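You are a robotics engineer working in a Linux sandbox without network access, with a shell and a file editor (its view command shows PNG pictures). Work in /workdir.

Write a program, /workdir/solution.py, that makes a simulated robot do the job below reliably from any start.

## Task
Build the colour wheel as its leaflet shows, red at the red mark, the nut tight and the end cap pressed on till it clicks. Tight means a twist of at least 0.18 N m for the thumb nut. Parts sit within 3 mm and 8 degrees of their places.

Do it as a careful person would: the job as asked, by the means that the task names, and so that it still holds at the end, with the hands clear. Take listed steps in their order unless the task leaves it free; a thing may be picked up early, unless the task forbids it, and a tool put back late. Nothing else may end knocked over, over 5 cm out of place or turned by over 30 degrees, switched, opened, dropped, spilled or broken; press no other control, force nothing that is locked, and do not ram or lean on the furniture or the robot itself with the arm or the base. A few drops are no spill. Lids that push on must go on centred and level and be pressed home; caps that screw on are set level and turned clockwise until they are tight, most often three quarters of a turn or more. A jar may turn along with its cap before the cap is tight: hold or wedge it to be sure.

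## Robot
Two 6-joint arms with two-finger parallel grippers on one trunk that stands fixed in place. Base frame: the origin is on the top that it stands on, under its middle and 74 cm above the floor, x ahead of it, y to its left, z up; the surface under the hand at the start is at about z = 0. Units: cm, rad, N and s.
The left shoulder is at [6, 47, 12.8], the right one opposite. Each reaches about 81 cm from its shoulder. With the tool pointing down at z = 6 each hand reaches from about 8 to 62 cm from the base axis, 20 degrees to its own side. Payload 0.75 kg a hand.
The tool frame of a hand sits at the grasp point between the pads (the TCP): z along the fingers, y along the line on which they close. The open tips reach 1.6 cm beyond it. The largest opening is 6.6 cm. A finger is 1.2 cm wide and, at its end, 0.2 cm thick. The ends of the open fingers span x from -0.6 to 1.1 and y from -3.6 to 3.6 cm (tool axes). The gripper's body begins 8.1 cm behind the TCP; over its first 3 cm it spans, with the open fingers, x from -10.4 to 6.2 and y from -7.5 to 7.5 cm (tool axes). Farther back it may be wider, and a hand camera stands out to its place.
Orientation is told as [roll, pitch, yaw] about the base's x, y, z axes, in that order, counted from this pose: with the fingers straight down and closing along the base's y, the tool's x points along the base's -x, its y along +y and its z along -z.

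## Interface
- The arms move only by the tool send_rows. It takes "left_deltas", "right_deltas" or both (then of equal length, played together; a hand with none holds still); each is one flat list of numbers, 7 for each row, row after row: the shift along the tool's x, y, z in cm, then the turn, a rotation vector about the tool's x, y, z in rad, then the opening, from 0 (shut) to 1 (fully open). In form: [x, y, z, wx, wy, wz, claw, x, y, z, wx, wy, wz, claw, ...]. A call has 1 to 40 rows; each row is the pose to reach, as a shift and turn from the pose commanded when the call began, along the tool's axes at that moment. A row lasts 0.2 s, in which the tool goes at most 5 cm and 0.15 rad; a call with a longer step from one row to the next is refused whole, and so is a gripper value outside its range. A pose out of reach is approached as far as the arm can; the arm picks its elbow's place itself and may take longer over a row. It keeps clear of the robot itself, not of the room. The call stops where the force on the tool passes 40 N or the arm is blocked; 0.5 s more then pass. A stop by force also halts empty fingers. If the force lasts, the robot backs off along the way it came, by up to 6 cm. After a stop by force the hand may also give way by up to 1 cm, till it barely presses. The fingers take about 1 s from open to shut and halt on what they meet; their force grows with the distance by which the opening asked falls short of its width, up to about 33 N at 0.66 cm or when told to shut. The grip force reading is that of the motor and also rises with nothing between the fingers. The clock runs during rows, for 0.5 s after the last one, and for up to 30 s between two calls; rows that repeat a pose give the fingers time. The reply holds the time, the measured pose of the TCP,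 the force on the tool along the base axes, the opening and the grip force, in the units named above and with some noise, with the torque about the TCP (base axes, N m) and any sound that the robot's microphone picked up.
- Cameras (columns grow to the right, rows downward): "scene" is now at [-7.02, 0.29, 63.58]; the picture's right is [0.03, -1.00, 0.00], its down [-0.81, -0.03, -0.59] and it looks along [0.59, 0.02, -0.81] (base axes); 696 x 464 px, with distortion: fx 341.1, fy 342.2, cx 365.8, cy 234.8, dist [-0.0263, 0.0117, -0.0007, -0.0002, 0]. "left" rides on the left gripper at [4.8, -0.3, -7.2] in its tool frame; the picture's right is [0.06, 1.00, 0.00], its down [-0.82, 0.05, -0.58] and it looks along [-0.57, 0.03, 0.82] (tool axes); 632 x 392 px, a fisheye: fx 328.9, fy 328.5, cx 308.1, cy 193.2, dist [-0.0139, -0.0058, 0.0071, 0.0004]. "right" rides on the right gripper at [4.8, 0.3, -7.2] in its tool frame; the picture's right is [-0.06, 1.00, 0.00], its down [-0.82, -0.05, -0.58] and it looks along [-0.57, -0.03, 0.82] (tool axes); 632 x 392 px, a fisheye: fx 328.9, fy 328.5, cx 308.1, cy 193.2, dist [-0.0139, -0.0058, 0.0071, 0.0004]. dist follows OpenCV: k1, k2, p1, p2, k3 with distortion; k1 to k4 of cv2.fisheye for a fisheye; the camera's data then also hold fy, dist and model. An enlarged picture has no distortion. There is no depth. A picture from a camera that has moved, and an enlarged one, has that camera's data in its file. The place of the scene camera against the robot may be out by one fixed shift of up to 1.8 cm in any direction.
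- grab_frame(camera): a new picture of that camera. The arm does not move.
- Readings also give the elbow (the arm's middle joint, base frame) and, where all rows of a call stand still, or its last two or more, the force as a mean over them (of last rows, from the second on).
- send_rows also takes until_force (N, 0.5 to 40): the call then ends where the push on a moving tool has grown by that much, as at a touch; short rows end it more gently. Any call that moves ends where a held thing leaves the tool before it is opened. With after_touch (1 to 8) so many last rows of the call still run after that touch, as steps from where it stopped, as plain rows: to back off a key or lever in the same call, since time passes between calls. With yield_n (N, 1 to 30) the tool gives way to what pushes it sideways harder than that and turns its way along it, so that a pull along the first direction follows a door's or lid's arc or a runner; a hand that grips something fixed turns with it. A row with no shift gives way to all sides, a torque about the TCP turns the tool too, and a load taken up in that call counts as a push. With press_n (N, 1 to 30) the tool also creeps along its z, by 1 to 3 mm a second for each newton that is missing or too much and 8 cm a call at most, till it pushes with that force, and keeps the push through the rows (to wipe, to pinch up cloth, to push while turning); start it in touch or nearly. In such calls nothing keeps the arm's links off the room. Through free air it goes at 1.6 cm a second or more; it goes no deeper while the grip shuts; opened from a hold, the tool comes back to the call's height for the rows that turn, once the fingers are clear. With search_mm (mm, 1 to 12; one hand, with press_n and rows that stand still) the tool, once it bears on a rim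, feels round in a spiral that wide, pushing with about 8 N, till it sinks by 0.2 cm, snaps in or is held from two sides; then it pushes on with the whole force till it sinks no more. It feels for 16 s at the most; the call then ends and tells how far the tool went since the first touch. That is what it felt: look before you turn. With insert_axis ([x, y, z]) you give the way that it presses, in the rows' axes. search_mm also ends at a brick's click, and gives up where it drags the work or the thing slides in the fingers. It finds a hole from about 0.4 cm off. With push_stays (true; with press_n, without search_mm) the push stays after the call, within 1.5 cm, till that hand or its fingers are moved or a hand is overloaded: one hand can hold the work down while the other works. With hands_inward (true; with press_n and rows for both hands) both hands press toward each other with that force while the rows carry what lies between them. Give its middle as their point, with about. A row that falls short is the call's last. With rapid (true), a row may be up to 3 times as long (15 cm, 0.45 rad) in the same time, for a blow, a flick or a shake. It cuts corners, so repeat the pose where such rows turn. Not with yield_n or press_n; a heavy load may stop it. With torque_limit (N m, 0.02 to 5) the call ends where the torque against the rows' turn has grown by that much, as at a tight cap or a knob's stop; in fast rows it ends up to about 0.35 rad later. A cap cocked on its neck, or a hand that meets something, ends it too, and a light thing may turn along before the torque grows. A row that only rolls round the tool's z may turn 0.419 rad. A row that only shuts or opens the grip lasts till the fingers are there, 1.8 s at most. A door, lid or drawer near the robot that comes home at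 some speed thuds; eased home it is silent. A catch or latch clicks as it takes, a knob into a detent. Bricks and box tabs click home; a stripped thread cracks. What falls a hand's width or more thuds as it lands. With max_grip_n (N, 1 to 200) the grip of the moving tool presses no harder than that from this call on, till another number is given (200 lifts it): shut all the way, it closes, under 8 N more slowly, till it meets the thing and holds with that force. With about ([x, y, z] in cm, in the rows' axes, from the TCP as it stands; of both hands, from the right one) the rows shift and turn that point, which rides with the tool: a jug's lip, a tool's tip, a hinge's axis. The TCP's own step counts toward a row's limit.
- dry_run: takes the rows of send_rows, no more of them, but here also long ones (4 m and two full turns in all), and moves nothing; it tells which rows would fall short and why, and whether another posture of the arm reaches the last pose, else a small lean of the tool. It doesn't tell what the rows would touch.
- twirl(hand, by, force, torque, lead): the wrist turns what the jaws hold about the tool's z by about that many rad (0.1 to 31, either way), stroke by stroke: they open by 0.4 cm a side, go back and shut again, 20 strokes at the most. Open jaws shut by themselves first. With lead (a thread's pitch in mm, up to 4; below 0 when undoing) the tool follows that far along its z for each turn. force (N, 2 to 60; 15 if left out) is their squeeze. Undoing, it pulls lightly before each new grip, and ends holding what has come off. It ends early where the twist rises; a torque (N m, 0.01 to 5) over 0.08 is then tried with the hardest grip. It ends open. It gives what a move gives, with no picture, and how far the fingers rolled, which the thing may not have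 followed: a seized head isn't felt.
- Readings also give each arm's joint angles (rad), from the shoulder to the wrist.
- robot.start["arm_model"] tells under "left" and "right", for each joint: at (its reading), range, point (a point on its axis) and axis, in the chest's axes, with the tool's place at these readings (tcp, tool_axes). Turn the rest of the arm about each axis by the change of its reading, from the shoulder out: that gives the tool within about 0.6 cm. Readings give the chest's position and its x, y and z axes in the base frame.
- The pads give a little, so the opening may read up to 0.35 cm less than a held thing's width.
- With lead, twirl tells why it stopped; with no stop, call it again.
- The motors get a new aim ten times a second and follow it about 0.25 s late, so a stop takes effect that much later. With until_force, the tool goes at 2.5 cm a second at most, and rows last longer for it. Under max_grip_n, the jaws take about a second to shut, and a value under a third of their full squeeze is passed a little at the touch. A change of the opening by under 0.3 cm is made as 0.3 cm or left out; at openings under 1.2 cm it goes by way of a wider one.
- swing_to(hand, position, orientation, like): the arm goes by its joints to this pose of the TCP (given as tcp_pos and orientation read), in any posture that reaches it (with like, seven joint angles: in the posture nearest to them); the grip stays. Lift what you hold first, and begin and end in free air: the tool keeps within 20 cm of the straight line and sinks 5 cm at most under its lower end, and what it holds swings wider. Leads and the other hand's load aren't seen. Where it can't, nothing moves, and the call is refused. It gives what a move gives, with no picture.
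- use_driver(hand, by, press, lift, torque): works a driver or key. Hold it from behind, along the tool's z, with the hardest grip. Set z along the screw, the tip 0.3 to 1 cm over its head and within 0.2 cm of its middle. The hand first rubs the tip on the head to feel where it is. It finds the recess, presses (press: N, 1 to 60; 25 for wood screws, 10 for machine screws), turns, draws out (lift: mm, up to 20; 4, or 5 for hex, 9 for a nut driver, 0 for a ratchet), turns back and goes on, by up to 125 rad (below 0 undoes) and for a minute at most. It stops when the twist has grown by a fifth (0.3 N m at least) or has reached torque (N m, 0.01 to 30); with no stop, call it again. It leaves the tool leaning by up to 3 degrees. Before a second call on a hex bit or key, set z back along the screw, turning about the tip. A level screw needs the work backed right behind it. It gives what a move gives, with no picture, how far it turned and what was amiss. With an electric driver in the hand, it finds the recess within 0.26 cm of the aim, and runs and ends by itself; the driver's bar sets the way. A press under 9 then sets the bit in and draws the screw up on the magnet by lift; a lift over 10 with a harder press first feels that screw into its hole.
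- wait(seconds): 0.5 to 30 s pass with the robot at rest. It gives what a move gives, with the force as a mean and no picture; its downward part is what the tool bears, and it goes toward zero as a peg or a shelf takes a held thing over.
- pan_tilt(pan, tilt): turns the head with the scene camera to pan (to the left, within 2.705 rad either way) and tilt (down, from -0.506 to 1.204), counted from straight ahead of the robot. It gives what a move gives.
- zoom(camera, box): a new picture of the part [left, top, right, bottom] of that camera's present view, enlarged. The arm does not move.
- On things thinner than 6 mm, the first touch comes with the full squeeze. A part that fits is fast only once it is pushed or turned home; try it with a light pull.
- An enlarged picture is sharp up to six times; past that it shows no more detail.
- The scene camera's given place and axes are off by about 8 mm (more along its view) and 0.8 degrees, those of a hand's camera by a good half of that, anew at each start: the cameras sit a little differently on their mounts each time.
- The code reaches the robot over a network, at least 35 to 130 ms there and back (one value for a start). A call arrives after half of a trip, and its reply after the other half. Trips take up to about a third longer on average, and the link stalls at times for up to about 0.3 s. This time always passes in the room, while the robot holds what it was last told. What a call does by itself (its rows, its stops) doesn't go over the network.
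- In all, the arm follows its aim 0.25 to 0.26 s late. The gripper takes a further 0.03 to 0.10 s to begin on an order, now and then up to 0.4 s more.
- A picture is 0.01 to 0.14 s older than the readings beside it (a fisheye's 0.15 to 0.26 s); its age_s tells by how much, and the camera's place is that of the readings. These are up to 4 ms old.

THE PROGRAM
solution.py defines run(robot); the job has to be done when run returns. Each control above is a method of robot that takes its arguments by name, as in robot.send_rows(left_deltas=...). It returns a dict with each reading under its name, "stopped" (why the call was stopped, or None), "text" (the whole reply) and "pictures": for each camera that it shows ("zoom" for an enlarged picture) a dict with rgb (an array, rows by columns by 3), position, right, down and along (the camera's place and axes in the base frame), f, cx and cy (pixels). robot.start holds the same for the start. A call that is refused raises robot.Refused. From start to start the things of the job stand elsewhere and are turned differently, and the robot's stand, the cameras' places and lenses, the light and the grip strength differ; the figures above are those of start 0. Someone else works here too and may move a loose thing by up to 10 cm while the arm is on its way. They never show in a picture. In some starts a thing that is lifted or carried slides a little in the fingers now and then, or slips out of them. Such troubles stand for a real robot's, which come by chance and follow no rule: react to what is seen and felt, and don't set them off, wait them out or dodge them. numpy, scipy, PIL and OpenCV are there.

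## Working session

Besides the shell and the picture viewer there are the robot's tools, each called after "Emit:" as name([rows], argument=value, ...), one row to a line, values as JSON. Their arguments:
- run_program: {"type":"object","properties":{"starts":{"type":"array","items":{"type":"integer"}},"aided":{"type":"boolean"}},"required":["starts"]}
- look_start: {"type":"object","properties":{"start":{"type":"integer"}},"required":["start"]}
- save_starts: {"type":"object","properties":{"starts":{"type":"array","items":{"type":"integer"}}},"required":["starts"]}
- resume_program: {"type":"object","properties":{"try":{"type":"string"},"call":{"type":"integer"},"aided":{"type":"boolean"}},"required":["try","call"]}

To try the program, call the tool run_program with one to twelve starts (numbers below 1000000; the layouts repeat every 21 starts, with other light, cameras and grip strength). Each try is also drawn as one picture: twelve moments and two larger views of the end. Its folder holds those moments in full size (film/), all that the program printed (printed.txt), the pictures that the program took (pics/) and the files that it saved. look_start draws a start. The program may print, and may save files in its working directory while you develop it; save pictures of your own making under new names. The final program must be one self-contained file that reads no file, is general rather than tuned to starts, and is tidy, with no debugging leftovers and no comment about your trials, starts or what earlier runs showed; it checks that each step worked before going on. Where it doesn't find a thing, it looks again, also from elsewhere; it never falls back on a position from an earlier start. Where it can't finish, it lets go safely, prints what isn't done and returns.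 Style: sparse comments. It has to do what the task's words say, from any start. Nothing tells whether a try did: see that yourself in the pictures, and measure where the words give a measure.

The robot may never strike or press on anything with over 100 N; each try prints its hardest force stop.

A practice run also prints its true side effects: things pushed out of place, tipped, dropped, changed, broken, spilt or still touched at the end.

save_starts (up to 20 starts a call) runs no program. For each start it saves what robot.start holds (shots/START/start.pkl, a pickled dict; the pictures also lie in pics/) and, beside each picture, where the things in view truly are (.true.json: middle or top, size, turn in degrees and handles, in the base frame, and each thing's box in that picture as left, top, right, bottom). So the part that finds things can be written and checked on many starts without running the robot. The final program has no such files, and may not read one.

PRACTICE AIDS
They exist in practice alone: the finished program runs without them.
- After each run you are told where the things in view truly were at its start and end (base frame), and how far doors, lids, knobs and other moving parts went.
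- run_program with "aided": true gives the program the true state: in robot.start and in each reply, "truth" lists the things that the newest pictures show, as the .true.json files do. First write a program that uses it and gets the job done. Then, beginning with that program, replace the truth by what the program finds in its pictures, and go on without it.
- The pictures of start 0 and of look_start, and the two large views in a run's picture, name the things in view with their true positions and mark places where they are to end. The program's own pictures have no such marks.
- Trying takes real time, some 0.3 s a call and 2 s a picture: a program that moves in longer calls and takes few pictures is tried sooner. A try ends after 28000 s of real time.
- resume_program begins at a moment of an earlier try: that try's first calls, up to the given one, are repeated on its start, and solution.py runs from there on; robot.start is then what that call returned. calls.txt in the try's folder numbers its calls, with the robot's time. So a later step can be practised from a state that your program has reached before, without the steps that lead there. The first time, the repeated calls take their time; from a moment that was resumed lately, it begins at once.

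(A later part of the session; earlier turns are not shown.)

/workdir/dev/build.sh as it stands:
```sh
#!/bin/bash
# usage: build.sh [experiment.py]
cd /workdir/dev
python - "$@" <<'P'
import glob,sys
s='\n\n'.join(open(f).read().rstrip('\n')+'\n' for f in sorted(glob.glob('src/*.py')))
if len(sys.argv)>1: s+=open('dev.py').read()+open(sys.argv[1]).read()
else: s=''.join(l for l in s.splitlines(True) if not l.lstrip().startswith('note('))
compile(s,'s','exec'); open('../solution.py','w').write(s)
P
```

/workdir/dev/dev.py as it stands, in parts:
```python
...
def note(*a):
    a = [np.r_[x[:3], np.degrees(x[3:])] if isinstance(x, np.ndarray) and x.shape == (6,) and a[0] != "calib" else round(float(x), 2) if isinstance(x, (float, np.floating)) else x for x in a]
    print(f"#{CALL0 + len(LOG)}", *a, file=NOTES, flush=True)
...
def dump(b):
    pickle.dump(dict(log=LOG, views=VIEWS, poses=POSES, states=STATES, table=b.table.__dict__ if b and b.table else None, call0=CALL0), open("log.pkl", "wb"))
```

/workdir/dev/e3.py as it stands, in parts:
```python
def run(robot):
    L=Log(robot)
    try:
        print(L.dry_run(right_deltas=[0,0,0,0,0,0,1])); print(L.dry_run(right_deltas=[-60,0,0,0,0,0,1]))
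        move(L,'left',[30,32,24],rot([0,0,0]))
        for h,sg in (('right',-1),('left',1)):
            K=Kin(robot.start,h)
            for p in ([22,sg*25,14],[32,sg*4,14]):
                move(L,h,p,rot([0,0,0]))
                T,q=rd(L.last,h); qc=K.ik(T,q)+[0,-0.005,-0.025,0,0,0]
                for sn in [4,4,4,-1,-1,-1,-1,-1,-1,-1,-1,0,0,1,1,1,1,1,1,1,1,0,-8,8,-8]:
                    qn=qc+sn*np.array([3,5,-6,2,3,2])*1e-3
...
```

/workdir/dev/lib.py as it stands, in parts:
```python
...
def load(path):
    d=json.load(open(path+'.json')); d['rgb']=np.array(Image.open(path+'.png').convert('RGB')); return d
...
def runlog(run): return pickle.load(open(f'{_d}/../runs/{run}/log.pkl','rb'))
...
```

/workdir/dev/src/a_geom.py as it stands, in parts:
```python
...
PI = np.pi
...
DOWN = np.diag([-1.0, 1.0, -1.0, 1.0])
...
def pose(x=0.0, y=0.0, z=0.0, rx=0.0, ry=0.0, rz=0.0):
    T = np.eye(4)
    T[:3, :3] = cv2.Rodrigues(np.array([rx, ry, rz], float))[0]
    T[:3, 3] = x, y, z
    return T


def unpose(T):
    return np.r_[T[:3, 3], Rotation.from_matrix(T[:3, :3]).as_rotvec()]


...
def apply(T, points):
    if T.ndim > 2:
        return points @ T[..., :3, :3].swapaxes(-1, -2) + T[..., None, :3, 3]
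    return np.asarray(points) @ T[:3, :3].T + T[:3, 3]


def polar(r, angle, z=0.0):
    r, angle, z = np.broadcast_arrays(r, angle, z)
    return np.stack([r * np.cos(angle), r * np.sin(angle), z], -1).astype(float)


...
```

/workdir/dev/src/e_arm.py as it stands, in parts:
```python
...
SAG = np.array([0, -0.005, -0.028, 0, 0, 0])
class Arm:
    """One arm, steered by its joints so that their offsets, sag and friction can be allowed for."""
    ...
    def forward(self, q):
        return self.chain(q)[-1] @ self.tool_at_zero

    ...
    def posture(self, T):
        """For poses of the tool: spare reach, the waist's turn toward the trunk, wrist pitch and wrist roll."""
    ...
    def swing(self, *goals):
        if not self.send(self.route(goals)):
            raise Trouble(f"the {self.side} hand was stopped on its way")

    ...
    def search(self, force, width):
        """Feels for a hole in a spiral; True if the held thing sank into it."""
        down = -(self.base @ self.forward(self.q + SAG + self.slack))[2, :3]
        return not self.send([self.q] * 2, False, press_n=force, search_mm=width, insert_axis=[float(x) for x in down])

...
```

View /workdir/runs/020_start1/film.png

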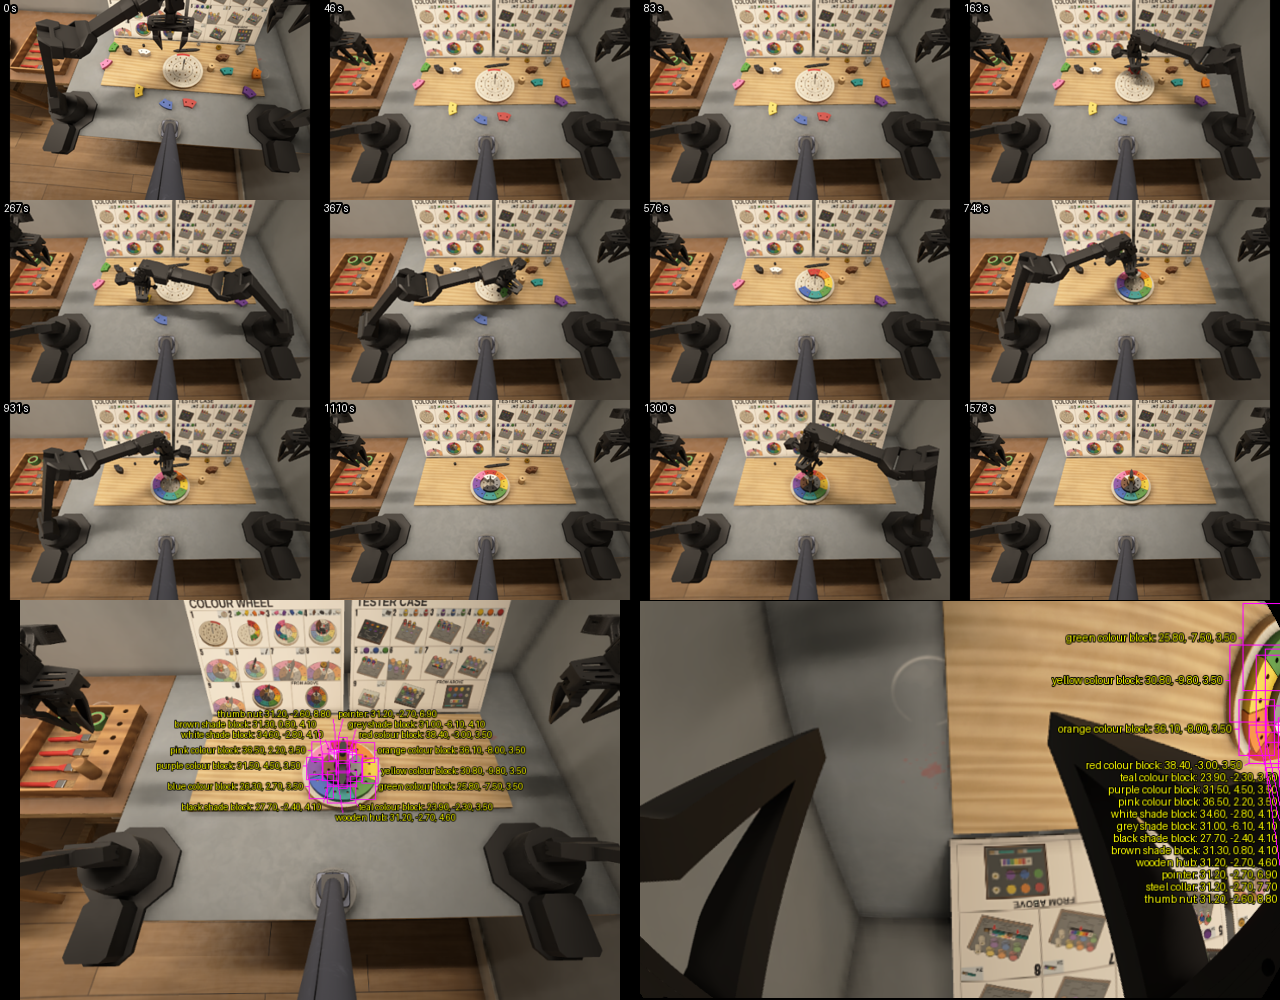

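```bash
cd /workdir/runs; grep -n "CHECKPOINT 4" 020_start2/notes.txt; awk '/CHECKPOINT 4/{f=1} f' 020_start2/notes.txt | grep -v "  miss" | cut -c1-230 | head -70
```

```text
159:#210 CHECKPOINT 4
#210 CHECKPOINT 4
#210 way [0, 4, 1] [1, 0] 17
#213 plan blue block 46.9 left [  5.29   1.43   1.89 -18.54  27.75  65.71] [-29.24  33.65  -2.71   0.14  -0.38 -90.06] [-29.24  36.24  -2.72  -0.01  -0.38 -45.64] None
#213 way [0, 14, 1] [0, 0] 3
#216 found blue block 0.91 [-29.29  33.6   -2.67   0.11  -0.47 -90.23]
#218 close [-29.27  33.6   -2.68   0.16  -0.93 -90.08] 0.95 0.94
#222 at grip [-0.01 -0.01  0.08 -0.15  0.12  0.1 ]
#226 plan blue block 29.38 left [ 0.96  0.1   2.01 -5.58 31.49 -1.58] [-29.27  36.19  -2.71  -0.18  -0.85 -45.66] [-6.  31.  -1.8  0.   0.  90. ] set_down
#226 way [0, 1] [9] 19
#229 found blue block 0.94 [-29.63  36.08  -2.64  -0.03  -0.03 -59.01]
#229 TROUBLE no hand can bring the blue block to its place
#231 TROUBLE no hand can bring the blue block to its place
#232 TROUBLE no hand can bring the blue block to its place
#233 TROUBLE no hand can bring the blue block to its place
#234 TROUBLE no hand can bring the blue block to its place
#235 TROUBLE no hand can bring the blue block to its place
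#236 TROUBLE no hand can bring the blue block to its place
#237 TROUBLE no hand can bring the blue block to its place
#238 TROUBLE no hand can bring the blue block to its place
#239 TROUBLE no hand can bring the blue block to its place
Traceback (most recent call last):
  File "solution.py", line 1726, in run
    b.assemble(b.parts[i]); check(b, i)
    ~~~~~~~~~~^^^^^^^^^^^^
  File "solution.py", line 1603, in assemble
    raise Trouble(f"the {part.name} could not be fitted")
<run_path>.Trouble: the blue block could not be fitted
```

```bash
cd /workdir/runs; awk '/CHECKPOINT 5/{f=1} /CHECKPOINT 7/{f=0} f' 020_start6/notes.txt | grep -v "  miss" | cut -c1-200 | head -120;  awk '/CHECKPOINT 15/{f=1} f' 020_start6/notes.txt | grep -v "  miss" | cut -c1-200 | head -30
```

```text
#221 CHECKPOINT 5
#221 way [0, 1] [0] 1
#224 refused [  0.55   0.22   2.29 -10.28  11.43  -1.03] right
#225 refused [  1.38   0.1    2.28   1.66  15.05 166.76] right
#226 refused [ -0.04   0.24   2.41  17.8   16.01 177.36] right
#227 refused [  1.96  -0.04   2.28 -10.27   1.13 -12.57] right
#228 refused [ -1.13   0.15   2.29 -11.49  10.25  11.5 ] right
#229 refused [  -1.71    0.04    2.41  -15.08  -16.91 -167.01] right
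#230 refused [  0.94   0.19   2.25 -27.67  18.21 166.16] right
#231 refused [  1.5    0.1    2.46 -12.36 -18.78 -10.64] right
#232 refused [  0.34   0.25   2.47  39.49  15.57 172.56] right
#233 refused [  1.01   0.19   2.15 -10.05  31.43  -2.84] right
#234 refused [  -0.88    0.2     2.21   39.49  -15.57 -172.56] right
#235 refused [  -1.2     0.17    2.46  -44.41  -19.81 -163.64] right
#235 TROUBLE no hand can bring the purple block to its place
#237 refused [ -0.81   0.21   2.21 -12.92  24.47  10.04] right
#238 plan purple block 37.25 right [ 5.03  1.16  2.02 -6.75 10.1  67.26] [-13.23 -33.76  -2.04   5.27 -10.28 -53.72] [-14.73 -31.67  -2.34   0.96 -11.1   -9.44] None
#238 way [0, 1] [0] 1
#241 found purple block 0.91 [-13.05 -33.55  -2.45  11.28  -9.7  -52.65]
#243 close [-13.07 -33.7   -2.25   7.27 -11.49 -53.66] 0.88 0.98
#248 at grip [-0.07  0.09 -0.   -0.09  0.21  0.16]
#252 plan purple block 26.78 right [ 0.9   0.    1.82  0.   31.51  0.  ] [-14.56 -31.61  -2.55   2.3  -12.92  -9.44] [ -4.  -26.   -1.8   0.    0.  -45. ] set_down
#252 way [0, 5, 14, 1] [0, 0, 0] 19
#255 found purple block 0.98 [-14.98 -31.4   -2.38   0.97  -8.51 -24.87]
#257 close [-14.97 -31.4   -2.37   1.04  -8.7  -24.93] 0.97 0.95
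#258 TROUBLE row 1 steps farther than a row can; nothing moved
#261 refused [ 0.54  0.11  2.15 -5.71 11.45 -0.57] right
#262 refused [ -0.05   0.12   2.27  17.89   8.92 178.31] right
#263 refused [  1.38   0.1    2.28   1.66  15.05 166.76] right
#264 refused [  1.96  -0.04   2.28 -10.27   1.13 -12.57] right
#265 refused [-0.95  0.08  2.11 -7.85 19.33 11.46] right
#266 refused [  1.86   0.02   2.46  30.43  11.52 162.62] right
#267 refused [ 0.9   0.    1.82  0.   31.51  0.  ] right
#268 refused [  -1.7    -0.07    2.27  -15.82  -10.2  -166.99] right
#269 refused [  0.3    0.13   2.33  39.83   8.71 174.01] right
#270 refused [  2.5   -0.38   1.82   3.47  31.38 -12.29] right
#271 refused [  -1.25   -0.09    2.13  -45.56   -5.03 -161.49] right
#272 refused [  2.4   -0.14   2.25  -7.97  21.05 -14.25] right
#272 TROUBLE no hand can bring the purple block to its place
#274 refused [  2.1   -0.28   2.12  51.22  -5.66 159.9 ] right
#275 refused [-0.75  0.02  1.82 -3.47 31.38 12.29] right
#276 refused [  0.88   0.2    2.21 -10.14  25.71  -2.32] right
#277 refused [  0.48  -0.     2.12  54.91  -0.   171.42] right
#278 refused [ -1.13   0.15   2.29 -11.49  10.25  11.5 ] right
#279 refused [  -1.35    0.14    2.47  -36.06  -19.03 -165.1 ] right
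#280 plan purple block 36.31 right [ 4.94  1.06  2.    0.    0.   67.5 ] [-14.97 -31.4   -2.37   1.04  -8.7  -24.93] [-16.4  -30.5   -2.61  -1.22  -8.61   4.74] None
#280 way [0, 1] [0] 1
#283 found purple block 0.98 [-15.03 -31.38  -2.38   1.22  -8.56 -25.03]
#285 close [-15.03 -31.38  -2.39   1.24  -8.66 -25.13] 1.0 0.97
#288 at grip [ 0.05  0.13  0.05 -0.33  0.08 -0.15]
#292 plan purple block 23.24 right [ 0.68  0.    1.92  0.   20.05  0.  ] [-16.46 -30.47  -2.61  -1.02  -8.62   4.54] [ -8.  -26.   -1.8   0.    0.   22.5] set_down
#292 way [0, 5, 14, 1] [0, 0, 0] 17
#295 found purple block 0.9 [-16.52 -30.36  -2.74   0.08   0.34 -12.84]
#296 STOP stopped in row 1 (right hand): the arm was blocked (arm near the robot's body); the commanded pose is now the measured one
#296 TEXT stops so far: 1
#297 close [-16.52 -30.36  -2.75   0.11   0.53 -12.84] 1.0 0.96
#298 TEXT stops so far: 1
#298 TROUBLE row 1 steps farther than a row can; nothing moved
#299 TEXT stops so far: 1
#300 TEXT stops so far: 1
#301 refused [-0.85 -0.01  1.88 -2.84 25.68 12.39] right
#302 plan purple block 26.32 right [  1.71   0.04   2.41 -11.49 -10.25 -11.5 ] [-16.52 -30.36  -2.75   0.11   0.53 -12.84] [ -4.  -26.   -1.8   0.    0.   67.5] set_down
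#302 way [0, 1] [0] 1
#304 TEXT stops so far: 1
#305 found purple block 0.93 [-16.51 -30.29  -2.74   0.1    0.56 -12.9 ]
#306 TEXT stops so far: 1
#307 close [-16.51 -30.31  -2.75  -0.12   0.48 -12.96] 0.97 0.95
#308 TEXT stops so far: 1
#309 TEXT stops so far: 1
#310 TEXT stops so far: 1
#311 TEXT stops so far: 1
#311 at grip [-0.3  -0.52 -1.97 -0.    0.01 -0.4 ]
#311 TROUBLE the fingers did not get down beside the purple block
#312 TEXT stops so far: 1
#313 TEXT stops so far: 1
#314 refused [  1.13   0.15   2.29 -15.08  16.91 167.01] right
#315 refused [-1.13  0.05  2.15 -6.95 10.77 11.98] right
#316 plan purple block 27.18 right [  1.96  -0.04   2.28 -10.27   1.13 -12.57] [-16.51 -30.31  -2.75  -0.12   0.48 -12.96] [ -2.  -26.   -1.8   0.    0.   90. ] set_down
#316 way [0, 1] [0] 1
#318 TEXT stops so far: 1
#319 found purple block 0.91 [-16.48 -30.32  -2.74  -0.35   0.38 -12.93]
#320 TEXT stops so far: 1
#321 close [-16.5  -30.33  -2.76  -0.53   0.44 -13.05] 0.94 0.96
#322 TEXT stops so far: 1
#323 TEXT stops so far: 1
#324 TEXT stops so far: 1
#325 TEXT stops so far: 1
#326 TEXT stops so far: 1
#326 at grip [-0.05  0.03  0.04  0.14 -0.07  0.3 ]
#327 TEXT stops so far: 1
#327 width 4.06 22.9
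#328 TEXT stops so far: 1
#328 way [0, 7, 19, 1] [0, 0, 0] 47
#330 TEXT stops so far: 1
#331 hold [-0.21  0.05  0.05  0.14  0.88 -0.1 ] 0.94 83
#332 TEXT stops so far: 1
#333 TEXT stops so far: 1
#333 set down [ 0.02 -0.09 -0.07 -0.27 -0.02 -0.09]
#334 TEXT stops so far: 1
#335 TEXT stops so far: 1
#336 plan purple block 3.26 right [0.3  0.   1.95 0.   0.   0.  ] [ -1.91 -25.98  -1.8   -0.19  -0.23  89.91] [-0.    7.44 -0.   -0.    0.    0.  ] fit
#336 way [0, 1] [1] 1
#338 TEXT stops so far: 1
#339 found purple block 0.92 [ -1.92 -25.99  -1.88  -0.45   0.25  89.76]
#340 TEXT stops so far: 1
#341 close [ -1.89 -26.    -1.89  -0.86   0.35  89.74] 0.9 0.96
#342 TEXT stops so far: 1
#343 TEXT stops so far: 1
#344 TEXT stops so far: 1
#344 at grip [ 0.04  0.01  0.02  0.11 -0.14  0.05]
#345 TEXT stops so far: 1
#345 width 3.95 23.1
#346 TEXT stops so far: 1
#346 way [0, 5, 38, 1] [0, 0, 0] 127
#348 TEXT stops so far: 1
#349 hold [ 0.19 -0.01  0.02  0.18 -1.41 -0.29] 0.88 102
#349 wheel [0.02 0.08 0.02 0.15 0.04 0.1 ] 0.59 103
#350 TEXT stops so far: 1
#351 hold [ 0.04  0.    0.02 -0.06  0.16  0.13] 0.82 100
#351 wheel [ 0.06  0.07 -0.03  0.17 -0.1   0.22] 0.73 154
#776 CHECKPOINT 15
#776 TROUBLE no hand can bring the end cap to its place
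#777 TEXT stops so far: 1
#777 TROUBLE no hand can bring the end cap to its place
#778 TEXT stops so far: 1
#778 TROUBLE no hand can bring the end cap to its place
#779 TEXT stops so far: 1
#779 TROUBLE no hand can bring the end cap to its place
#780 TEXT stops so far: 1
#780 TROUBLE no hand can bring the end cap to its place
#781 TEXT stops so far: 1
#781 TROUBLE no hand can bring the end cap to its place
#782 TEXT stops so far: 1
#782 TROUBLE no hand can bring the end cap to its place
#783 TEXT stops so far: 1
#783 TROUBLE no hand can bring the end cap to its place
#784 TEXT stops so far: 1
#784 TROUBLE no hand can bring the end cap to its place
#785 TEXT stops so far: 1
#785 TROUBLE no hand can bring the end cap to its place
#786 TEXT stops so far: 1
#786 TROUBLE no hand can bring the end cap to its place
#787 TEXT stops so far: 1
#787 TROUBLE no hand can bring the end cap to its place
Traceback (most recent call last):
  File "solution.py", line 1726, in run
    b.assemble(b.parts[i]); check(b, i)
    ~~~~~~~~~~^^^^^^^^^^^^
  File "solution.py", line 1603, in assemble
    raise Trouble(f"the {part.name} could not be fitted")
```

```bash
cd /workdir/dev; export OMP_NUM_THREADS=1 OPENBLAS_NUM_THREADS=1; python - <<'E'
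from lib import *
d=runlog('020_start6')
for i in [224,225,226,227,228,233,237,238,257,258,261,267,296,297,298,308,309,310,311]:
    n,k,r=d['log'][i-1]
    print(i,n,len(k.get('right_deltas',[]))//7, r['text'][:400].replace('\n',' | ') if n=='dry_run' else (r.get('right_tcp_pos'),r.get('right_joint angles'),r.get('stopped')))
for i in range(770,779):
    n,k,r=d['log'][i-1]; print(i,n,r['text'][:200].replace('\n',' | '))
E
grep -E "found end cap|calib" ../runs/020_start6/notes.txt
```

```text
224 dry_run 9 right hand would fall short: row 7, 8, 9 (row 7: the arm would meet the robot's body; short by 0.7 cm and 0.0 rad; no clear posture reaches the last pose from here; it does with the tool turned by [-0.14, 0.227, 0.035] rad about the base axes)
225 dry_run 11 right hand would fall short: row 9, 10, 11 (row 9: the arm would meet the robot's body; short by 1.5 cm and 0.017 rad; no clear posture reaches the last pose from here; it does with the tool turned by [-0.087, 0.244, 0.0] rad about the base axes)
226 dry_run 12 right hand would fall short: row 10, 11, 12 (row 10: the arm would meet the robot's body; short by 0.7 cm and 0.0 rad; no clear posture reaches the last pose from here; it does with the tool turned by [-0.262, 0.052, 0.017] rad about the base axes)
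227 dry_run 11 right hand would fall short: row 9, 10, 11 (row 9: the arm would meet the robot's body; short by 1.4 cm and 0.0 rad; no clear posture reaches the last pose from here; it does with the tool turned by [-0.087, 0.244, 0.0] rad about the base axes)
228 dry_run 9 right hand would fall short: row 8, 9 (row 8: the arm would meet the robot's body; short by 2.2 cm and 0.0 rad; no clear posture reaches the last pose from here; it does with the tool turned by [-0.175, 0.192, 0.017] rad about the base axes)
233 dry_run 8 right hand would fall short: row 7, 8 (row 7: the arm would meet the robot's body; short by 2.4 cm and 0.0 rad; no clear posture reaches the last pose from here; it does with the tool turned by [-0.122, 0.209, 0.105] rad about the base axes)
237 dry_run 7 right hand would fall short: row 4, 5, 6, 7 (row 4: the arm would meet the robot's body; short by 0.6 cm and 0.017 rad; no clear posture reaches the last pose from here; it does with the tool turned by [-0.349, 0.367, 0.157] rad about the base axes)
238 dry_run 6 every row is in reach
257 grab_frame 0 (None, None, None)
258 send_rows 2 ([18.0, -36.19, 6.02], [0.421, -0.34, 0.0, 2.56, 0.276, 1.15, 0.485], None)
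261 dry_run 7 right hand would fall short: row 5, 6, 7 (row 5: the arm would meet the robot's body; short by 2.3 cm and 0.017 rad; no clear posture reaches the last pose from here; it does with the tool turned by [-0.227, 0.122, 0.017] rad about the base axes)
267 dry_run 5 right hand would fall short: row 2, 3, 4, 5 (row 2: the arm would meet the robot's body; short by 0.4 cm and 0.017 rad; no clear posture reaches the last pose from here; it does with the tool turned by [-0.209, 0.105, 0.105] rad about the base axes)
296 send_rows 6 ([15.77, -34.52, 6.06], [0.74, -0.407, 0.0, 2.581, 0.148, 1.107, 0.646], "stopped in row 1 (right hand): the arm was blocked (arm near the robot's body); the commanded pose is now the measured one")
297 grab_frame 0 (None, None, None)
298 send_rows 2 ([15.78, -34.51, 6.05], [0.74, -0.407, 0.0, 2.581, 0.148, 1.105, 0.646], None)
308 send_rows 2 ([16.5, -34.55, 6.04], [1.068, -0.394, 0.0, 2.576, -0.18, 1.096, 1.635], None)
309 send_rows 3 ([16.49, -34.82, 4.54], [1.07, -0.354, 0.0, 2.609, -0.195, 1.031, 1.66], None)
310 send_rows 3 ([16.49, -34.85, 4.48], [1.07, -0.354, 0.0, 2.613, -0.197, 1.03, 1.66], None)
311 send_rows 6 ([16.45, -34.91, 4.4], [1.068, -0.351, 0.0, 2.613, -0.195, 1.03, 1.66], None)
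770 send_rows t: 1703.4 | left_tcp_pos: [28.45, 46.06, 25.04] | left_orientation: [-0.066, -0.037, -0.026] | left_ft_force: [-0.1, 0.9, 0.0] | left_mean force: [0.0, -0.13, -0.02] | left_wrist_torque: [-0.01, 0.01, -0.01] | le
771 send_rows t: 1705.0 | left_tcp_pos: [28.45, 46.06, 25.04] | left_orientation: [-0.066, -0.037, -0.026] | left_ft_force: [0.8, 0.0, -0.2] | left_mean force: [-0.12, -0.16, -0.44] | left_wrist_torque: [0.02, -0.03, 0.01] | l
772 send_rows t: 1706.5 | left_tcp_pos: [28.45, 46.06, 25.04] | left_orientation: [-0.066, -0.037, -0.026] | left_ft_force: [0.2, -0.8, 0.6] | left_mean force: [0.03, -0.15, 0.17] | left_wrist_torque: [0.0, -0.02, 0.0] | left_
773 send_rows t: 1708.1 | left_tcp_pos: [28.45, 46.06, 25.04] | left_orientation: [-0.066, -0.037, -0.026] | left_ft_force: [0.1, -0.6, -1.1] | left_mean force: [0.04, -0.06, -0.31] | left_wrist_torque: [-0.02, 0.01, 0.01] | l
774 send_rows t: 1709.9 | left_tcp_pos: [28.45, 46.06, 25.04] | left_orientation: [-0.066, -0.037, -0.026] | left_ft_force: [0.0, 0.4, -0.4] | left_mean force: [-0.32, 0.15, 0.07] | left_wrist_torque: [-0.04, 0.01, 0.03] | lef
775 send_rows t: 1711.0 | left_tcp_pos: [28.45, 46.06, 25.04] | left_orientation: [-0.066, -0.037, -0.026] | left_ft_force: [-0.6, -0.4, -0.3] | left_mean force: [-0.22, 0.16, 0.03] | left_wrist_torque: [0.03, 0.01, 0.01] | le
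776 send_rows t: 1712.8 | left_tcp_pos: [28.45, 46.06, 25.04] | left_orientation: [-0.066, -0.037, -0.026] | left_ft_force: [0.0, 0.0, -0.1] | left_wrist_torque: [-0.04, 0.01, -0.03] | left_width: 4.5 | left_grip_force: 0.1 | le
777 send_rows t: 1715.6 | left_tcp_pos: [28.45, 46.06, 25.04] | left_orientation: [-0.066, -0.037, -0.026] | left_ft_force: [-0.4, 0.0, -0.1] | left_mean force: [-0.06, -0.03, -0.3] | left_wrist_torque: [0.0, -0.02, 0.03] | le
778 send_rows t: 1718.2 | left_tcp_pos: [28.45, 46.06, 25.04] | left_orientation: [-0.066, -0.037, -0.026] | left_ft_force: [0.3, 0.3, -0.3] | left_mean force: [0.09, 0.17, 0.02] | left_wrist_torque: [0.0, -0.01, -0.03] | left
#17 calib right [0.64 0.92 0.67 0.68 0.51 0.5 ] [31.74 -5.15  2.79  0.    0.   -0.01] [ 0.    0.09  0.26 -1.54  1.72 -2.1 ] [-0.11 -0.38  0.02  0.01 -0.    0.  ] 3
#30 calib left [0.94 0.55 0.77 0.43 0.61 1.1 ] [32.82 -3.71  3.01 -0.01  0.01  0.02] [ 0.    0.18  0.18 -3.95  0.9   1.22] [-0.55  0.    0.38 -0.   -0.   -0.  ] 3
#38 found end cap 0.44 [-31.06 -48.26  -2.7    0.02   0.09   0.  ]
```

```bash
cd /workdir/dev; cat > x3.py <<'E'
import re
def run(robot):
    arm = Arm(robot, "right")
    arm.swing(pose(33, -40, 15) @ DOWN)
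    note(arm.range, arm.points, arm.axes, arm.wrist, arm.zero, arm.tool_at_zero)
    origin = inv(arm.forward(arm.q + SAG + arm.slack))
    S = arm.shoulder * (1, 1, 0)
    out = []
    def probe(tag, R, a, b, claw=1.0):
        poses = [pose(*p) @ R for p in np.linspace(a, b, 38)]
        mid = origin @ poses[0]
        rows = [*(unpose(mid) / 2), claw] + [x for T in poses for x in (*unpose(origin @ T), claw)]
        try:
            text = robot.dry_run(right_deltas=[float(x) for x in rows])["text"]
        except robot.Refused as e:
            text = "REFUSED " + str(e)
        out.append((tag, R, np.array(a), np.array(b), claw, text))
    for h in np.radians([-45, 0, 50]):
        for z in (2.5, 7):
            for yaw in np.radians(np.arange(-150, 151, 20)):
                probe("A", pose(rz=h + yaw) @ DOWN, S + polar(28, h, z), S + polar(6, h, z))
    rnd = np.random.default_rng(1)
    for _ in range(300):
        h, z, yaw = rnd.uniform(-0.3, 1.0), rnd.uniform(1.5, 9), rnd.uniform(-2.5, 2.5)
        tilt = polar(rnd.uniform(0, 0.6), rnd.uniform(0, 2 * PI))
        probe("B", pose(0, 0, 0, *tilt) @ pose(rz=h + yaw) @ DOWN, S + polar(32, h, z), S + polar(2, h, z))
    for _ in range(400):
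        y, z, yaw = rnd.uniform(-32, 10), rnd.uniform(1.5, 12), rnd.uniform(-2.2, 2.2)
        tilt = polar(rnd.uniform(0, 0.7), rnd.uniform(0, 2 * PI))
        probe("C", pose(0, 0, 0, *tilt) @ pose(rz=1.0 + yaw) @ DOWN, (30, y, z), (-6, y, z))
    pickle.dump((out, {k: v for k, v in arm.__dict__.items() if k != "robot"}), open("probe.pkl", "wb"))
E
./build.sh x3.py
```

```text
(no output)
```

Emit:
run_program(starts=[2], aided=true)

```text
start 2: the program crashed; ended at 3 s after 1 calls; force stops 0; side effects: none; picture: runs/021_start2/film.png
truly, at the start (base frame, cm): red colour block middle [19.4, -24.8, 1.4], turned -110.0 degrees; orange colour block middle [33.7, -46.9, 1.7], turned 9.0 degrees; yellow colour block middle [5.4, 13.2, 0.8], turned 22.0 degrees; green colour block middle [33.2, 27.8, 1.7], turned -85.0 degrees; teal colour block middle [33.5, -28.7, 1.7], turned -82.0 degrees; blue colour block middle [2.8, 28.9, 0.8], turned -90.0 degrees; purple colour block middle [19.8, -37.8, 1.4], turned -108.0 degrees; pink colour block middle [49.0, 28.3, 1.7], turned -119.0 degrees; white shade block middle [41.9, 17.3, 2.3], turned -96.0 degrees; grey shade block middle [45.8, -32.0, 2.3], turned 159.0 degrees; black shade block middle [38.7, 39.5, 1.9], turned -142.0 degrees; brown shade block middle [41.0, -21.2, 2.3], turned 116.0 degrees; wooden hub middle [32.5, 17.7, 2.8], turned -90.0 degrees; pointer middle [49.9, -7.7, 1.3], turned -72.0 degrees; steel collar middle [49.2, -18.2, 1.3], turned -90.0 degrees; thumb nut middle [50.1, -23.0, 1.6], turned 142.0 degrees
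truly, at the end (base frame, cm): red colour block middle [19.4, -24.8, 1.4], turned -110.0 degrees; orange colour block middle [33.7, -46.9, 1.7], turned 9.0 degrees; yellow colour block middle [5.4, 13.2, 0.8], turned 22.0 degrees; green colour block middle [33.2, 27.8, 1.7], turned -85.0 degrees; teal colour block middle [33.5, -28.7, 1.7], turned -82.0 degrees; blue colour block middle [2.8, 28.9, 0.8], turned -90.0 degrees; purple colour block middle [19.8, -37.8, 1.4], turned -108.0 degrees; pink colour block middle [49.0, 28.3, 1.7], turned -119.0 degrees; white shade block middle [41.9, 17.3, 2.3], turned -96.0 degrees; grey shade block middle [45.8, -32.0, 2.3], turned 159.0 degrees; black shade block middle [38.7, 39.5, 1.9], turned -142.0 degrees; brown shade block middle [41.0, -21.2, 2.3], turned 116.0 degrees; wooden hub middle [32.5, 17.7, 2.8], turned -90.0 degrees; pointer middle [49.9, -7.7, 1.3], turned -72.0 degrees; steel collar middle [49.2, -18.2, 1.3], turned -90.0 degrees; thumb nut middle [50.1, -23.0, 1.6], turned 142.0 degrees
Traceback (most recent call last):
  File "solution.py", line 1724, in run
    note(arm.range, arm.points, arm.axes, arm.wrist, arm.zero, arm.tool_at_zero)
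    ~~~~^^^^^^^^^^^^^^^^^^^^^^^^^^^^^^^^^^^^^^^^^^^^^^^^^^^^^^^^^^^^^^^^^^^^^^^^
  File "solution.py", line 1663, in note
    a = [np.r_[x[:3], np.degrees(x[3:])] if isinstance(x, np.ndarray) and x.shape == (6,) and a[0] != "calib" else round(float(x), 2) if isinstance(x, (float, np.floating)) else x for x in a]
                                                                                              ^^^^^^^^^^^^^^^
ValueError: The truth value of an array with more than one element is ambiguous. Use a.any() or a.all()
```

```bash
cd /workdir/dev; sed -i 's/    note(arm.range.*//' x3.py; ./build.sh x3.py
```

```text
(no output)
```

Emit:
run_program(starts=[2], aided=true)

```text
start 2: the program ran to its end; ended at 112 s after 797 calls; force stops 0; side effects: none; picture: runs/022_start2/film.png
truly, at the start (base frame, cm): red colour block middle [19.4, -24.8, 1.4], turned -110.0 degrees; orange colour block middle [33.7, -46.9, 1.7], turned 9.0 degrees; yellow colour block middle [5.4, 13.2, 0.8], turned 22.0 degrees; green colour block middle [33.2, 27.8, 1.7], turned -85.0 degrees; teal colour block middle [33.5, -28.7, 1.7], turned -82.0 degrees; blue colour block middle [2.8, 28.9, 0.8], turned -90.0 degrees; purple colour block middle [19.8, -37.8, 1.4], turned -108.0 degrees; pink colour block middle [49.0, 28.3, 1.7], turned -119.0 degrees; white shade block middle [41.9, 17.3, 2.3], turned -96.0 degrees; grey shade block middle [45.8, -32.0, 2.3], turned 159.0 degrees; black shade block middle [38.7, 39.5, 1.9], turned -142.0 degrees; brown shade block middle [41.0, -21.2, 2.3], turned 116.0 degrees; wooden hub middle [32.5, 17.7, 2.8], turned -90.0 degrees; pointer middle [49.9, -7.7, 1.3], turned -72.0 degrees; steel collar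 middle [49.2, -18.2, 1.3], turned -90.0 degrees; thumb nut middle [50.1, -23.0, 1.6], turned 142.0 degrees
truly, at the end (base frame, cm): red colour block middle [19.4, -24.8, 1.4], turned -110.0 degrees; orange colour block middle [33.7, -46.9, 1.7], turned 9.0 degrees; yellow colour block middle [5.4, 13.2, 0.8], turned 22.0 degrees; green colour block middle [33.2, 27.8, 1.7], turned -85.0 degrees; teal colour block middle [33.5, -28.7, 1.7], turned -82.0 degrees; blue colour block middle [2.8, 28.9, 0.8], turned -90.0 degrees; purple colour block middle [19.8, -37.8, 1.4], turned -108.0 degrees; pink colour block middle [49.0, 28.3, 1.7], turned -119.0 degrees; white shade block middle [41.9, 17.3, 2.3], turned -96.0 degrees; grey shade block middle [45.8, -32.0, 2.3], turned 159.0 degrees; black shade block middle [38.7, 39.5, 1.9], turned -142.0 degrees; brown shade block middle [41.0, -21.2, 2.3], turned 116.0 degrees; wooden hub middle [32.5, 17.7, 2.8], turned -90.0 degrees; pointer middle [49.9, -7.7, 1.3], turned -72.0 degrees; steel collar middle [49.2, -18.2, 1.3], turned -90.0 degrees; thumb nut middle [50.1, -23.0, 1.6], turned 142.0 degrees
```

```bash
cd /workdir/dev; export OMP_NUM_THREADS=1 OPENBLAS_NUM_THREADS=1; cat > q1.py <<'E'
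from lib import *
import re,collections
def loadp(run):
    out,a=pickle.load(open(f'../runs/{run}/probe.pkl','rb')); arm=Arm.__new__(Arm); arm.__dict__.update(a)
    res=[]
    for tag,R,a,b,claw,text in out:
        m=re.search(r'\(row (\d+): ([^;]*); short by ([\d.]+) cm and ([\d.]+) rad',text)
        if not m: res.append((tag,R,a,b,None,text[:40],None)); continue
        k=int(m[1])-2; P=np.linspace(a,b,38); d=(b-a)/norm(b-a)
        res.append((tag,R,a,b,k,m[2],P[max(k,0)]-d*float(m[3]),float(m[3]),float(m[4])))
    return arm,res
if __name__=='__main__':
    arm,res=loadp('022_start2')
    print(arm.range,arm.points,arm.wrist)
    print(collections.Counter((r[0],r[5],r[4] is not None and r[4]>0) for r in res))
    S=arm.shoulder
    A=[r for r in res if r[0]=='A']
    for i in range(0,96,16):
        print(A[i][2],' '.join('%5.1f%s'%(norm((r[6]-S)[:2]),r[5][4]) if r[4] is not None else '  -   ' for r in A[i:i+16]))
E
python q1.py
```

```text
[[-3.054  3.054]
 [-1.815  1.222]
 [ 0.035  3.107]
 [-3.054  3.054]
 [-1.833  2.199]
 [-3.054  3.054]] [[  6.019 -46.998   8.01 ]
 [  6.019 -46.998  12.81 ]
 [  9.118 -44.626  43.15 ]
 [ 24.373 -32.92   48.66 ]
 [ 32.001 -27.067  51.42 ]
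 [ 31.841 -27.207  40.95 ]] [ -0.01    0.006 -19.974]
Counter({('B', "the arm would meet the robot's body", True): 296, ('C', "the arm would meet the robot's body", True): 266, ('C', 'the arm would meet the other arm', False): 106, ('A', "the arm would meet the robot's body", True): 90, ('C', 'the arm would meet the other arm', True): 13, ('A', 'joint 6 at its end (1 is at the shoulder)', False): 6, ('C', 'joint 6 at its end (1 is at the shoulder)', False): 5, ('B', 'joint 6 at its end (1 is at the shoulder)', False): 4, ('C', 'joint 5 at its end (1 is at the shoulder)', False): 3, ('C', "the arm would meet the robot's body", False): 2, ('C', 'the arm is stretched', False): 2, ('C', 'joint 6 at its end (1 is at the shoulder)', True): 1, ('C', 'joint 2 at its end (1 is at the shoulder)', False): 1, ('C', 'joint 4 at its end (1 is at the shoulder)', True): 1})
[ 25.818 -66.797   2.5  ]  33.0t  18.2a  18.0a  18.0a  18.4a  17.4a  15.2a  13.4a  15.2a  17.0a  18.3a  18.1a  17.9a  18.3a  17.2a  14.9a
[ 25.818 -66.797   7.   ]  32.7t  16.5a  16.8a  16.7a  16.7a  15.5a  13.5a  12.3a  13.8a  15.4a  16.6a  16.8a  16.7a  16.6a  15.3a  13.4a
[ 34.019 -46.998   2.5  ]  16.8a  17.7a  18.0a  17.7a  17.7a  18.0a  16.9a  15.0a  15.0a  16.8a  17.8a  18.1a  17.7a  17.7a  18.0a  16.8a
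[ 34.019 -46.998   7.   ]  15.0a  16.0a  16.3a  16.6a  16.6a  16.5a  15.3a  13.7a  13.6a  15.2a  16.1a  16.4a  16.6a  16.6a  16.3a  15.2a
[ 24.017 -25.548   2.5  ]  15.5a  17.7a  18.6a  18.2a  18.5a  18.5a  17.2a  15.3a  13.6a  15.7a  17.8a  18.7a  18.3a  18.5a  33.8t  32.0t
[ 24.017 -25.548   7.   ]  14.0a  15.8a  16.9a  17.0a  17.1a  16.8a  15.6a  14.0a  12.5a  14.2a  15.9a  17.1a  17.1a  17.0a  33.2t  31.6t
```

```bash
cd /workdir/dev; export OMP_NUM_THREADS=1 OPENBLAS_NUM_THREADS=1; cat > q2.py <<'E'
from q1 import *
arm,res=loadp('022_start2')
S=arm.shoulder
C=[r for r in res if r[0]=='C' and r[4] and 'body' in r[5]]
rows=[]
for r in C:
    T=pose(*r[6])@r[1]; sp,wa,pi_,ro=arm.posture(T); w=apply(T,arm.wrist)
    rows.append([*r[6],*w,wa,sp,pi_,ro,r[7],r[8]])
rows=np.array(rows); rows=rows[np.argsort(rows[:,4])]
np.set_printoptions(precision=2,linewidth=170)
print(rows[::5])
E
python q2.py
```

```text
[[ 16.88 -30.11   5.56  18.47 -41.4   21.97   0.42  44.16   0.86  -2.12   0.5    0.  ]
 [ -0.14 -31.87  11.25   8.4  -37.57  28.38   1.32  42.23   1.18   1.95   1.     0.  ]
 [  8.42 -29.97   7.76   8.77 -36.21  26.73   1.32  42.77   0.89  -0.06   0.8    0.  ]
 [ 16.41 -26.     8.43   9.04 -35.1   24.61   1.32  43.56   0.53   2.1    1.     0.  ]
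 [  9.97 -25.55   7.52   9.64 -32.97  26.06   1.32  40.96   0.7   -1.59   0.4    0.  ]
 [ 14.56 -30.83   2.5   14.75 -32.14  22.43   1.04  40.86   0.79   0.75   1.1    0.  ]
 [ 15.63 -27.32   1.58  10.09 -31.39  20.33   1.32  42.79   0.5    2.     1.2    0.  ]
 [ 21.17 -26.48   8.08  10.1  -30.91  24.11   1.32  40.52   0.71   0.66   0.9    0.  ]
 [ 10.67 -28.6    7.55  10.45 -29.82  27.48   1.32  37.58   1.02   2.18   1.1    0.  ]
 [ 11.24 -29.51   9.25  10.34 -29.34  29.2    1.33  36.12   1.15   0.29   0.7    0.  ]
 [ 10.94 -28.31   8.59  10.55 -28.74  28.56   1.33  36.07   1.09  -0.92   0.4    0.  ]
 [  8.02 -24.39   8.4   10.73 -27.97  27.87   1.33  35.88   0.94   0.47   0.4    0.  ]
 [ 22.34 -24.04   7.48  10.93 -27.6   23.48   1.32  37.92   0.72   2.84   1.1    0.  ]
 [ 13.29 -19.16   9.95  10.9  -26.87  28.22   1.33  34.78   0.66   0.34   0.8    0.  ]
 [ 11.54 -26.21   3.1   11.12 -26.34  23.06   1.33  36.98   0.84  -1.53   1.     0.  ]
 [  9.19 -31.2    5.39  11.22 -26.11  24.6    1.33  36.06   1.19  -0.45   0.6    0.  ]
 [  4.63 -18.98   7.28  11.24 -25.51  24.96   1.33  35.36   0.77   1.     0.9    0.  ]
 [  7.75 -24.55   6.64  11.58 -24.83  26.24   1.33  34.09   1.03   0.74   1.1    0.  ]
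 [ 12.31 -26.51   2.28  11.64 -24.4   22.13   1.33  35.51   0.9    0.84   0.8    0.  ]
 [ 20.1  -28.5    6.35  11.87 -23.4   23.82   1.33  33.91   1.11  -0.05   0.8    0.  ]
 [ 13.96 -25.19  10.22  11.85 -22.69  29.93   1.34  30.3    1.23  -1.57   0.5    0.  ]
 [ 19.32 -13.7    3.76  12.17 -21.84  20.54   1.33  33.57   0.34   1.17   1.     0.  ]
 [  9.09 -21.98   8.53  12.43 -20.56  28.18   1.33  29.36   1.17  -1.17   0.5    0.  ]
 [  9.97 -11.78  11.86  12.69 -19.73  29.98   1.33  27.69   0.78  -0.39   0.4    0.  ]
 [ 20.5  -23.87   2.59  12.97 -18.96  20.43   1.33  30.72   1.01   2.7    1.2    0.  ]
 [  9.19 -16.45   5.57  12.95 -18.43  25.09   1.33  28.73   0.91   0.84   0.6    0.  ]
 [  3.96  -9.83   4.84  13.1  -18.12  20.54   1.33  29.87   0.7    0.75   1.2    0.  ]
 [ 23.02 -21.87   8.81  13.19 -17.46  25.63   1.33  27.61   1.17   0.18   0.8    0.  ]
 [ 17.85 -15.8    4.96  13.38 -16.75  24.4    1.33  27.38   0.85  -1.43   0.5    0.  ]
 [ 11.74 -11.48   6.28  13.53 -16.13  25.62   1.33  26.35   0.79   0.     1.2    0.  ]
 [ 11.64  -7.83   2.76  13.79 -15.71  20.99   1.33  27.34   0.5    2.08   1.1    0.  ]
 [ 13.59 -15.46   2.73  13.73 -15.26  22.7    1.33  26.47   0.9    1.31   1.1    0.  ]
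 [ 12.01 -13.79   1.74  13.95 -14.71  21.6    1.33  26.21   0.84   1.37   0.5    0.  ]
 [  2.98 -19.62   6.5   13.93 -14.36  22.36   1.33  25.68   1.37   1.21   1.2    0.  ]
 [ 16.98 -10.78  10.93  13.85 -14.15  30.37   1.34  22.53   0.96   0.34   0.6    0.  ]
 [ 17.08 -10.77   1.87  13.98 -14.04  21.33   1.33  25.64   0.67  -0.28   0.7    0.  ]
 [ 24.49 -10.69   8.3   14.15 -13.43  25.16   1.33  23.92   0.83   0.97   1.3    0.  ]
 [  8.42 -14.28  10.1   14.21 -12.72  29.15   1.34  21.75   1.29  -0.97   0.8    0.  ]
 [ 14.83 -11.4    4.89  14.55 -11.97  24.85   1.33  22.59   0.97   2.23   0.4    0.  ]
 [ 24.49  -4.94  11.35  14.61 -11.29  27.5    1.33  21.04   0.72   1.91   1.3    0.  ]
 [ 21.17  -8.39   7.87  14.72 -10.97  26.59   1.33  21.05   0.89   0.35   0.9    0.  ]
 [ 12.99  -2.95   1.65  14.91 -10.49  20.04   1.33  22.33   0.54   1.86   0.5    0.  ]
 [ 17.08 -19.19   5.78  14.96 -10.19  23.49   1.33  21.24   1.42  -0.79   0.7    0.  ]
 [ 12.99 -16.3    7.57  15.    -9.68  26.31   1.33  19.91   1.43  -0.2    0.5    0.  ]
 [ 14.46 -10.39  10.11  14.96  -9.39  30.06   1.34  18.27   1.25  -1.74   1.     0.  ]
 [ 22.92 -11.01   4.63  15.2   -8.92  22.93   1.33  20.14   1.05   0.02   0.7    0.  ]
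 [ 20.67  -6.98   3.8   15.45  -8.45  23.02   1.33  19.62   0.88   0.36   0.4    0.  ]
 [ 20.1  -14.33   3.68  15.64  -7.92  22.07   1.33  19.3    1.26   1.26   0.8    0.  ]
 [ 14.26 -12.63   7.21  15.61  -7.63  26.5    1.33  17.82   1.37   1.48   0.8    0.  ]
 [ 19.9   -9.54  10.24  15.51  -7.24  29.59   1.34  16.41   1.28  -1.2    0.6    0.  ]
 [  8.82  -5.99   4.13  16.03  -5.9   22.76   1.33  17.14   1.16   0.96   1.2    0.  ]
 [ 12.99 -15.98   6.13  16.21  -4.82  22.38   1.33  16.16   1.66   1.11   0.5    0.  ]
 [ 24.39   3.12   4.37  16.57  -3.64  21.46   1.33  15.15   0.65   0.4    1.2    0.  ]
 [ 30.03   5.61   2.56  19.5    9.72  19.03   1.34   1.97   1.53   1.24   1.     0.  ]]
```

```bash
cd /workdir/dev; export OMP_NUM_THREADS=1 OPENBLAS_NUM_THREADS=1; cat > q3.py <<'E'
from q1 import *
out,_=pickle.load(open('../runs/022_start2/probe.pkl','rb'))
print(collections.Counter((o[0],re.sub(r'[-\d.]+','#',o[5].split(' rad;',1)[-1])[:150]) for o in out).most_common(12))
arm,res=loadp('022_start2')
S=arm.shoulder
D=[r for r in res if r[4] and 'body' in r[5]]
Ts=np.array([pose(*r[6])@r[1] for r in D]); sp,wa,pi_,ro=arm.posture(Ts)
Ts=Ts[wa<1.28]; print(len(Ts))
def seg(P,c,z0,z1): return norm(P-np.stack(np.broadcast_arrays(c[0],c[1],np.clip(P[...,2],z0,z1)),-1),axis=-1)
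def box(x):
    x0,x1,y,z0,z1=x
    g=np.linspace(0,1,15); 
    P=np.array([(x0+(x1-x0)*a,y*(2*b-1),z0+(z1-z0)*c) for a in g for b in g for c in (0,.5,1)])
    return P
def f(x):
    P=apply(Ts,box(x[:5])); return seg(P,x[5:7],-10,x[7]).min(1)-x[8]
for x0 in ([-3,3,7,-12,-8,6,-47,6,9],[-3,3,5,-12,-8,6,-47,10,9]):
    r=least_squares(f,x0,loss='soft_l1',f_scale=0.2); e=f(r.x); print(r.x,np.percentile(e,[0,2,10,50,90,98,100]))
E
python q3.py
```

```text
[(('C', ' no clear posture reaches the last pose from here)'), 396), (('B', ' no clear posture reaches the last pose from here)'), 300), (('A', ' no clear posture reaches the last pose from here)'), 96), (('C', ' no clear posture reaches the last pose from here; it does with the tool turned by [#, #, #] rad about the base axes)'), 4)]
388
[ -0.778   0.922   4.525 -11.481  -3.983   7.018 -46.558   5.018  13.17 ] [-1.627 -1.091 -0.667 -0.005  1.024  2.013  3.805]
[ -0.779   0.922   4.526 -11.481  -3.983   7.018 -46.558   5.018  13.17 ] [-1.628 -1.091 -0.668 -0.005  1.024  2.013  3.805]
```

```bash
cd /workdir/dev; export OMP_NUM_THREADS=1 OPENBLAS_NUM_THREADS=1; cat > q3.py <<'E'
from q1 import *
arm,res=loadp('022_start2')
S=arm.shoulder
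D=[r for r in res if r[4] and 'body' in r[5]]
Ts=np.array([pose(*r[6])@r[1] for r in D]); sp,wa,pi_,ro=arm.posture(Ts)
Ts=Ts[wa<1.28]; print(len(Ts))
def bx(P,lo,hi): return norm(P-np.clip(P,lo,hi),axis=-1)
def box(x):
    x0,x1,y,z0,z1=x
    g=np.linspace(0,1,9); 
    return np.array([(x0+(x1-x0)*a,y*(2*b-1),z0+(z1-z0)*c) for a in (0,.5,1) for b in g for c in (0,.5,1)])
rnd=np.random.default_rng(0)
def f1(x):
    P=apply(Ts,box(x[:5]))-S*(1,1,0); return bx(P,(-10,-x[6],-10),(x[5],x[6],x[7])).min(1)-x[8]
def f2(x):
    P=apply(Ts,box(x[:5]))-S*(1,1,0); return np.minimum(bx(P,(-10,-x[6],-10),(x[5],x[6],x[7])).min(1)-x[8],bx(P,(0,0,-10),(0,0,x[9])).min(1)-x[10])
def f3(x):
    P=np.vstack([box(x[:5])]); P=apply(Ts,P)-S*(1,1,0); w=apply(Ts,np.array([[0,0,x[9]]]))-S*(1,1,0)
    return np.minimum(bx(P,(-10,-x[6],-10),(x[5],x[6],x[7])).min(1)-x[8],bx(w,(-10,-x[6],-10),(x[5],x[6],x[7])).min(1)-x[10])
for f,b in ((f1,[-3,3,7,-11,-8,5,5,8,3]),(f2,[-3,3,7,-11,-8,5,5,8,3,14,7]),(f3,[-3,3,7,-11,-8,5,5,8,3,-2,5])):
  best=None
  for k in range(6):
    r=least_squares(f,np.array(b)+rnd.normal(size=len(b))*(k>0)*1.5,loss='soft_l1',f_scale=0.2,max_nfev=40)
    if best is None or r.cost<best.cost: best=r
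  e=f(best.x); print(best.x,np.percentile(e,[0,2,10,50,90,98,100]))
E
python q3.py
```

```text
388
[ -1.008   1.004   4.515 -10.796  -3.894   4.01    2.393   6.197   9.537] [-1.552 -1.026 -0.528 -0.022  1.056  2.08   3.612]
[-4.712  5.17  12.769  0.984 -9.291 10.205 10.75  10.615  0.    15.807  1.46 ] [-0. -0. -0. -0. -0. -0. -0.]
[ -1.514   1.588   5.158 -11.175  -4.379   3.757   2.351   6.513   9.069   5.239   8.6  ] [-3.961 -1.121 -0.614  0.003  1.008  1.659  3.588]
```

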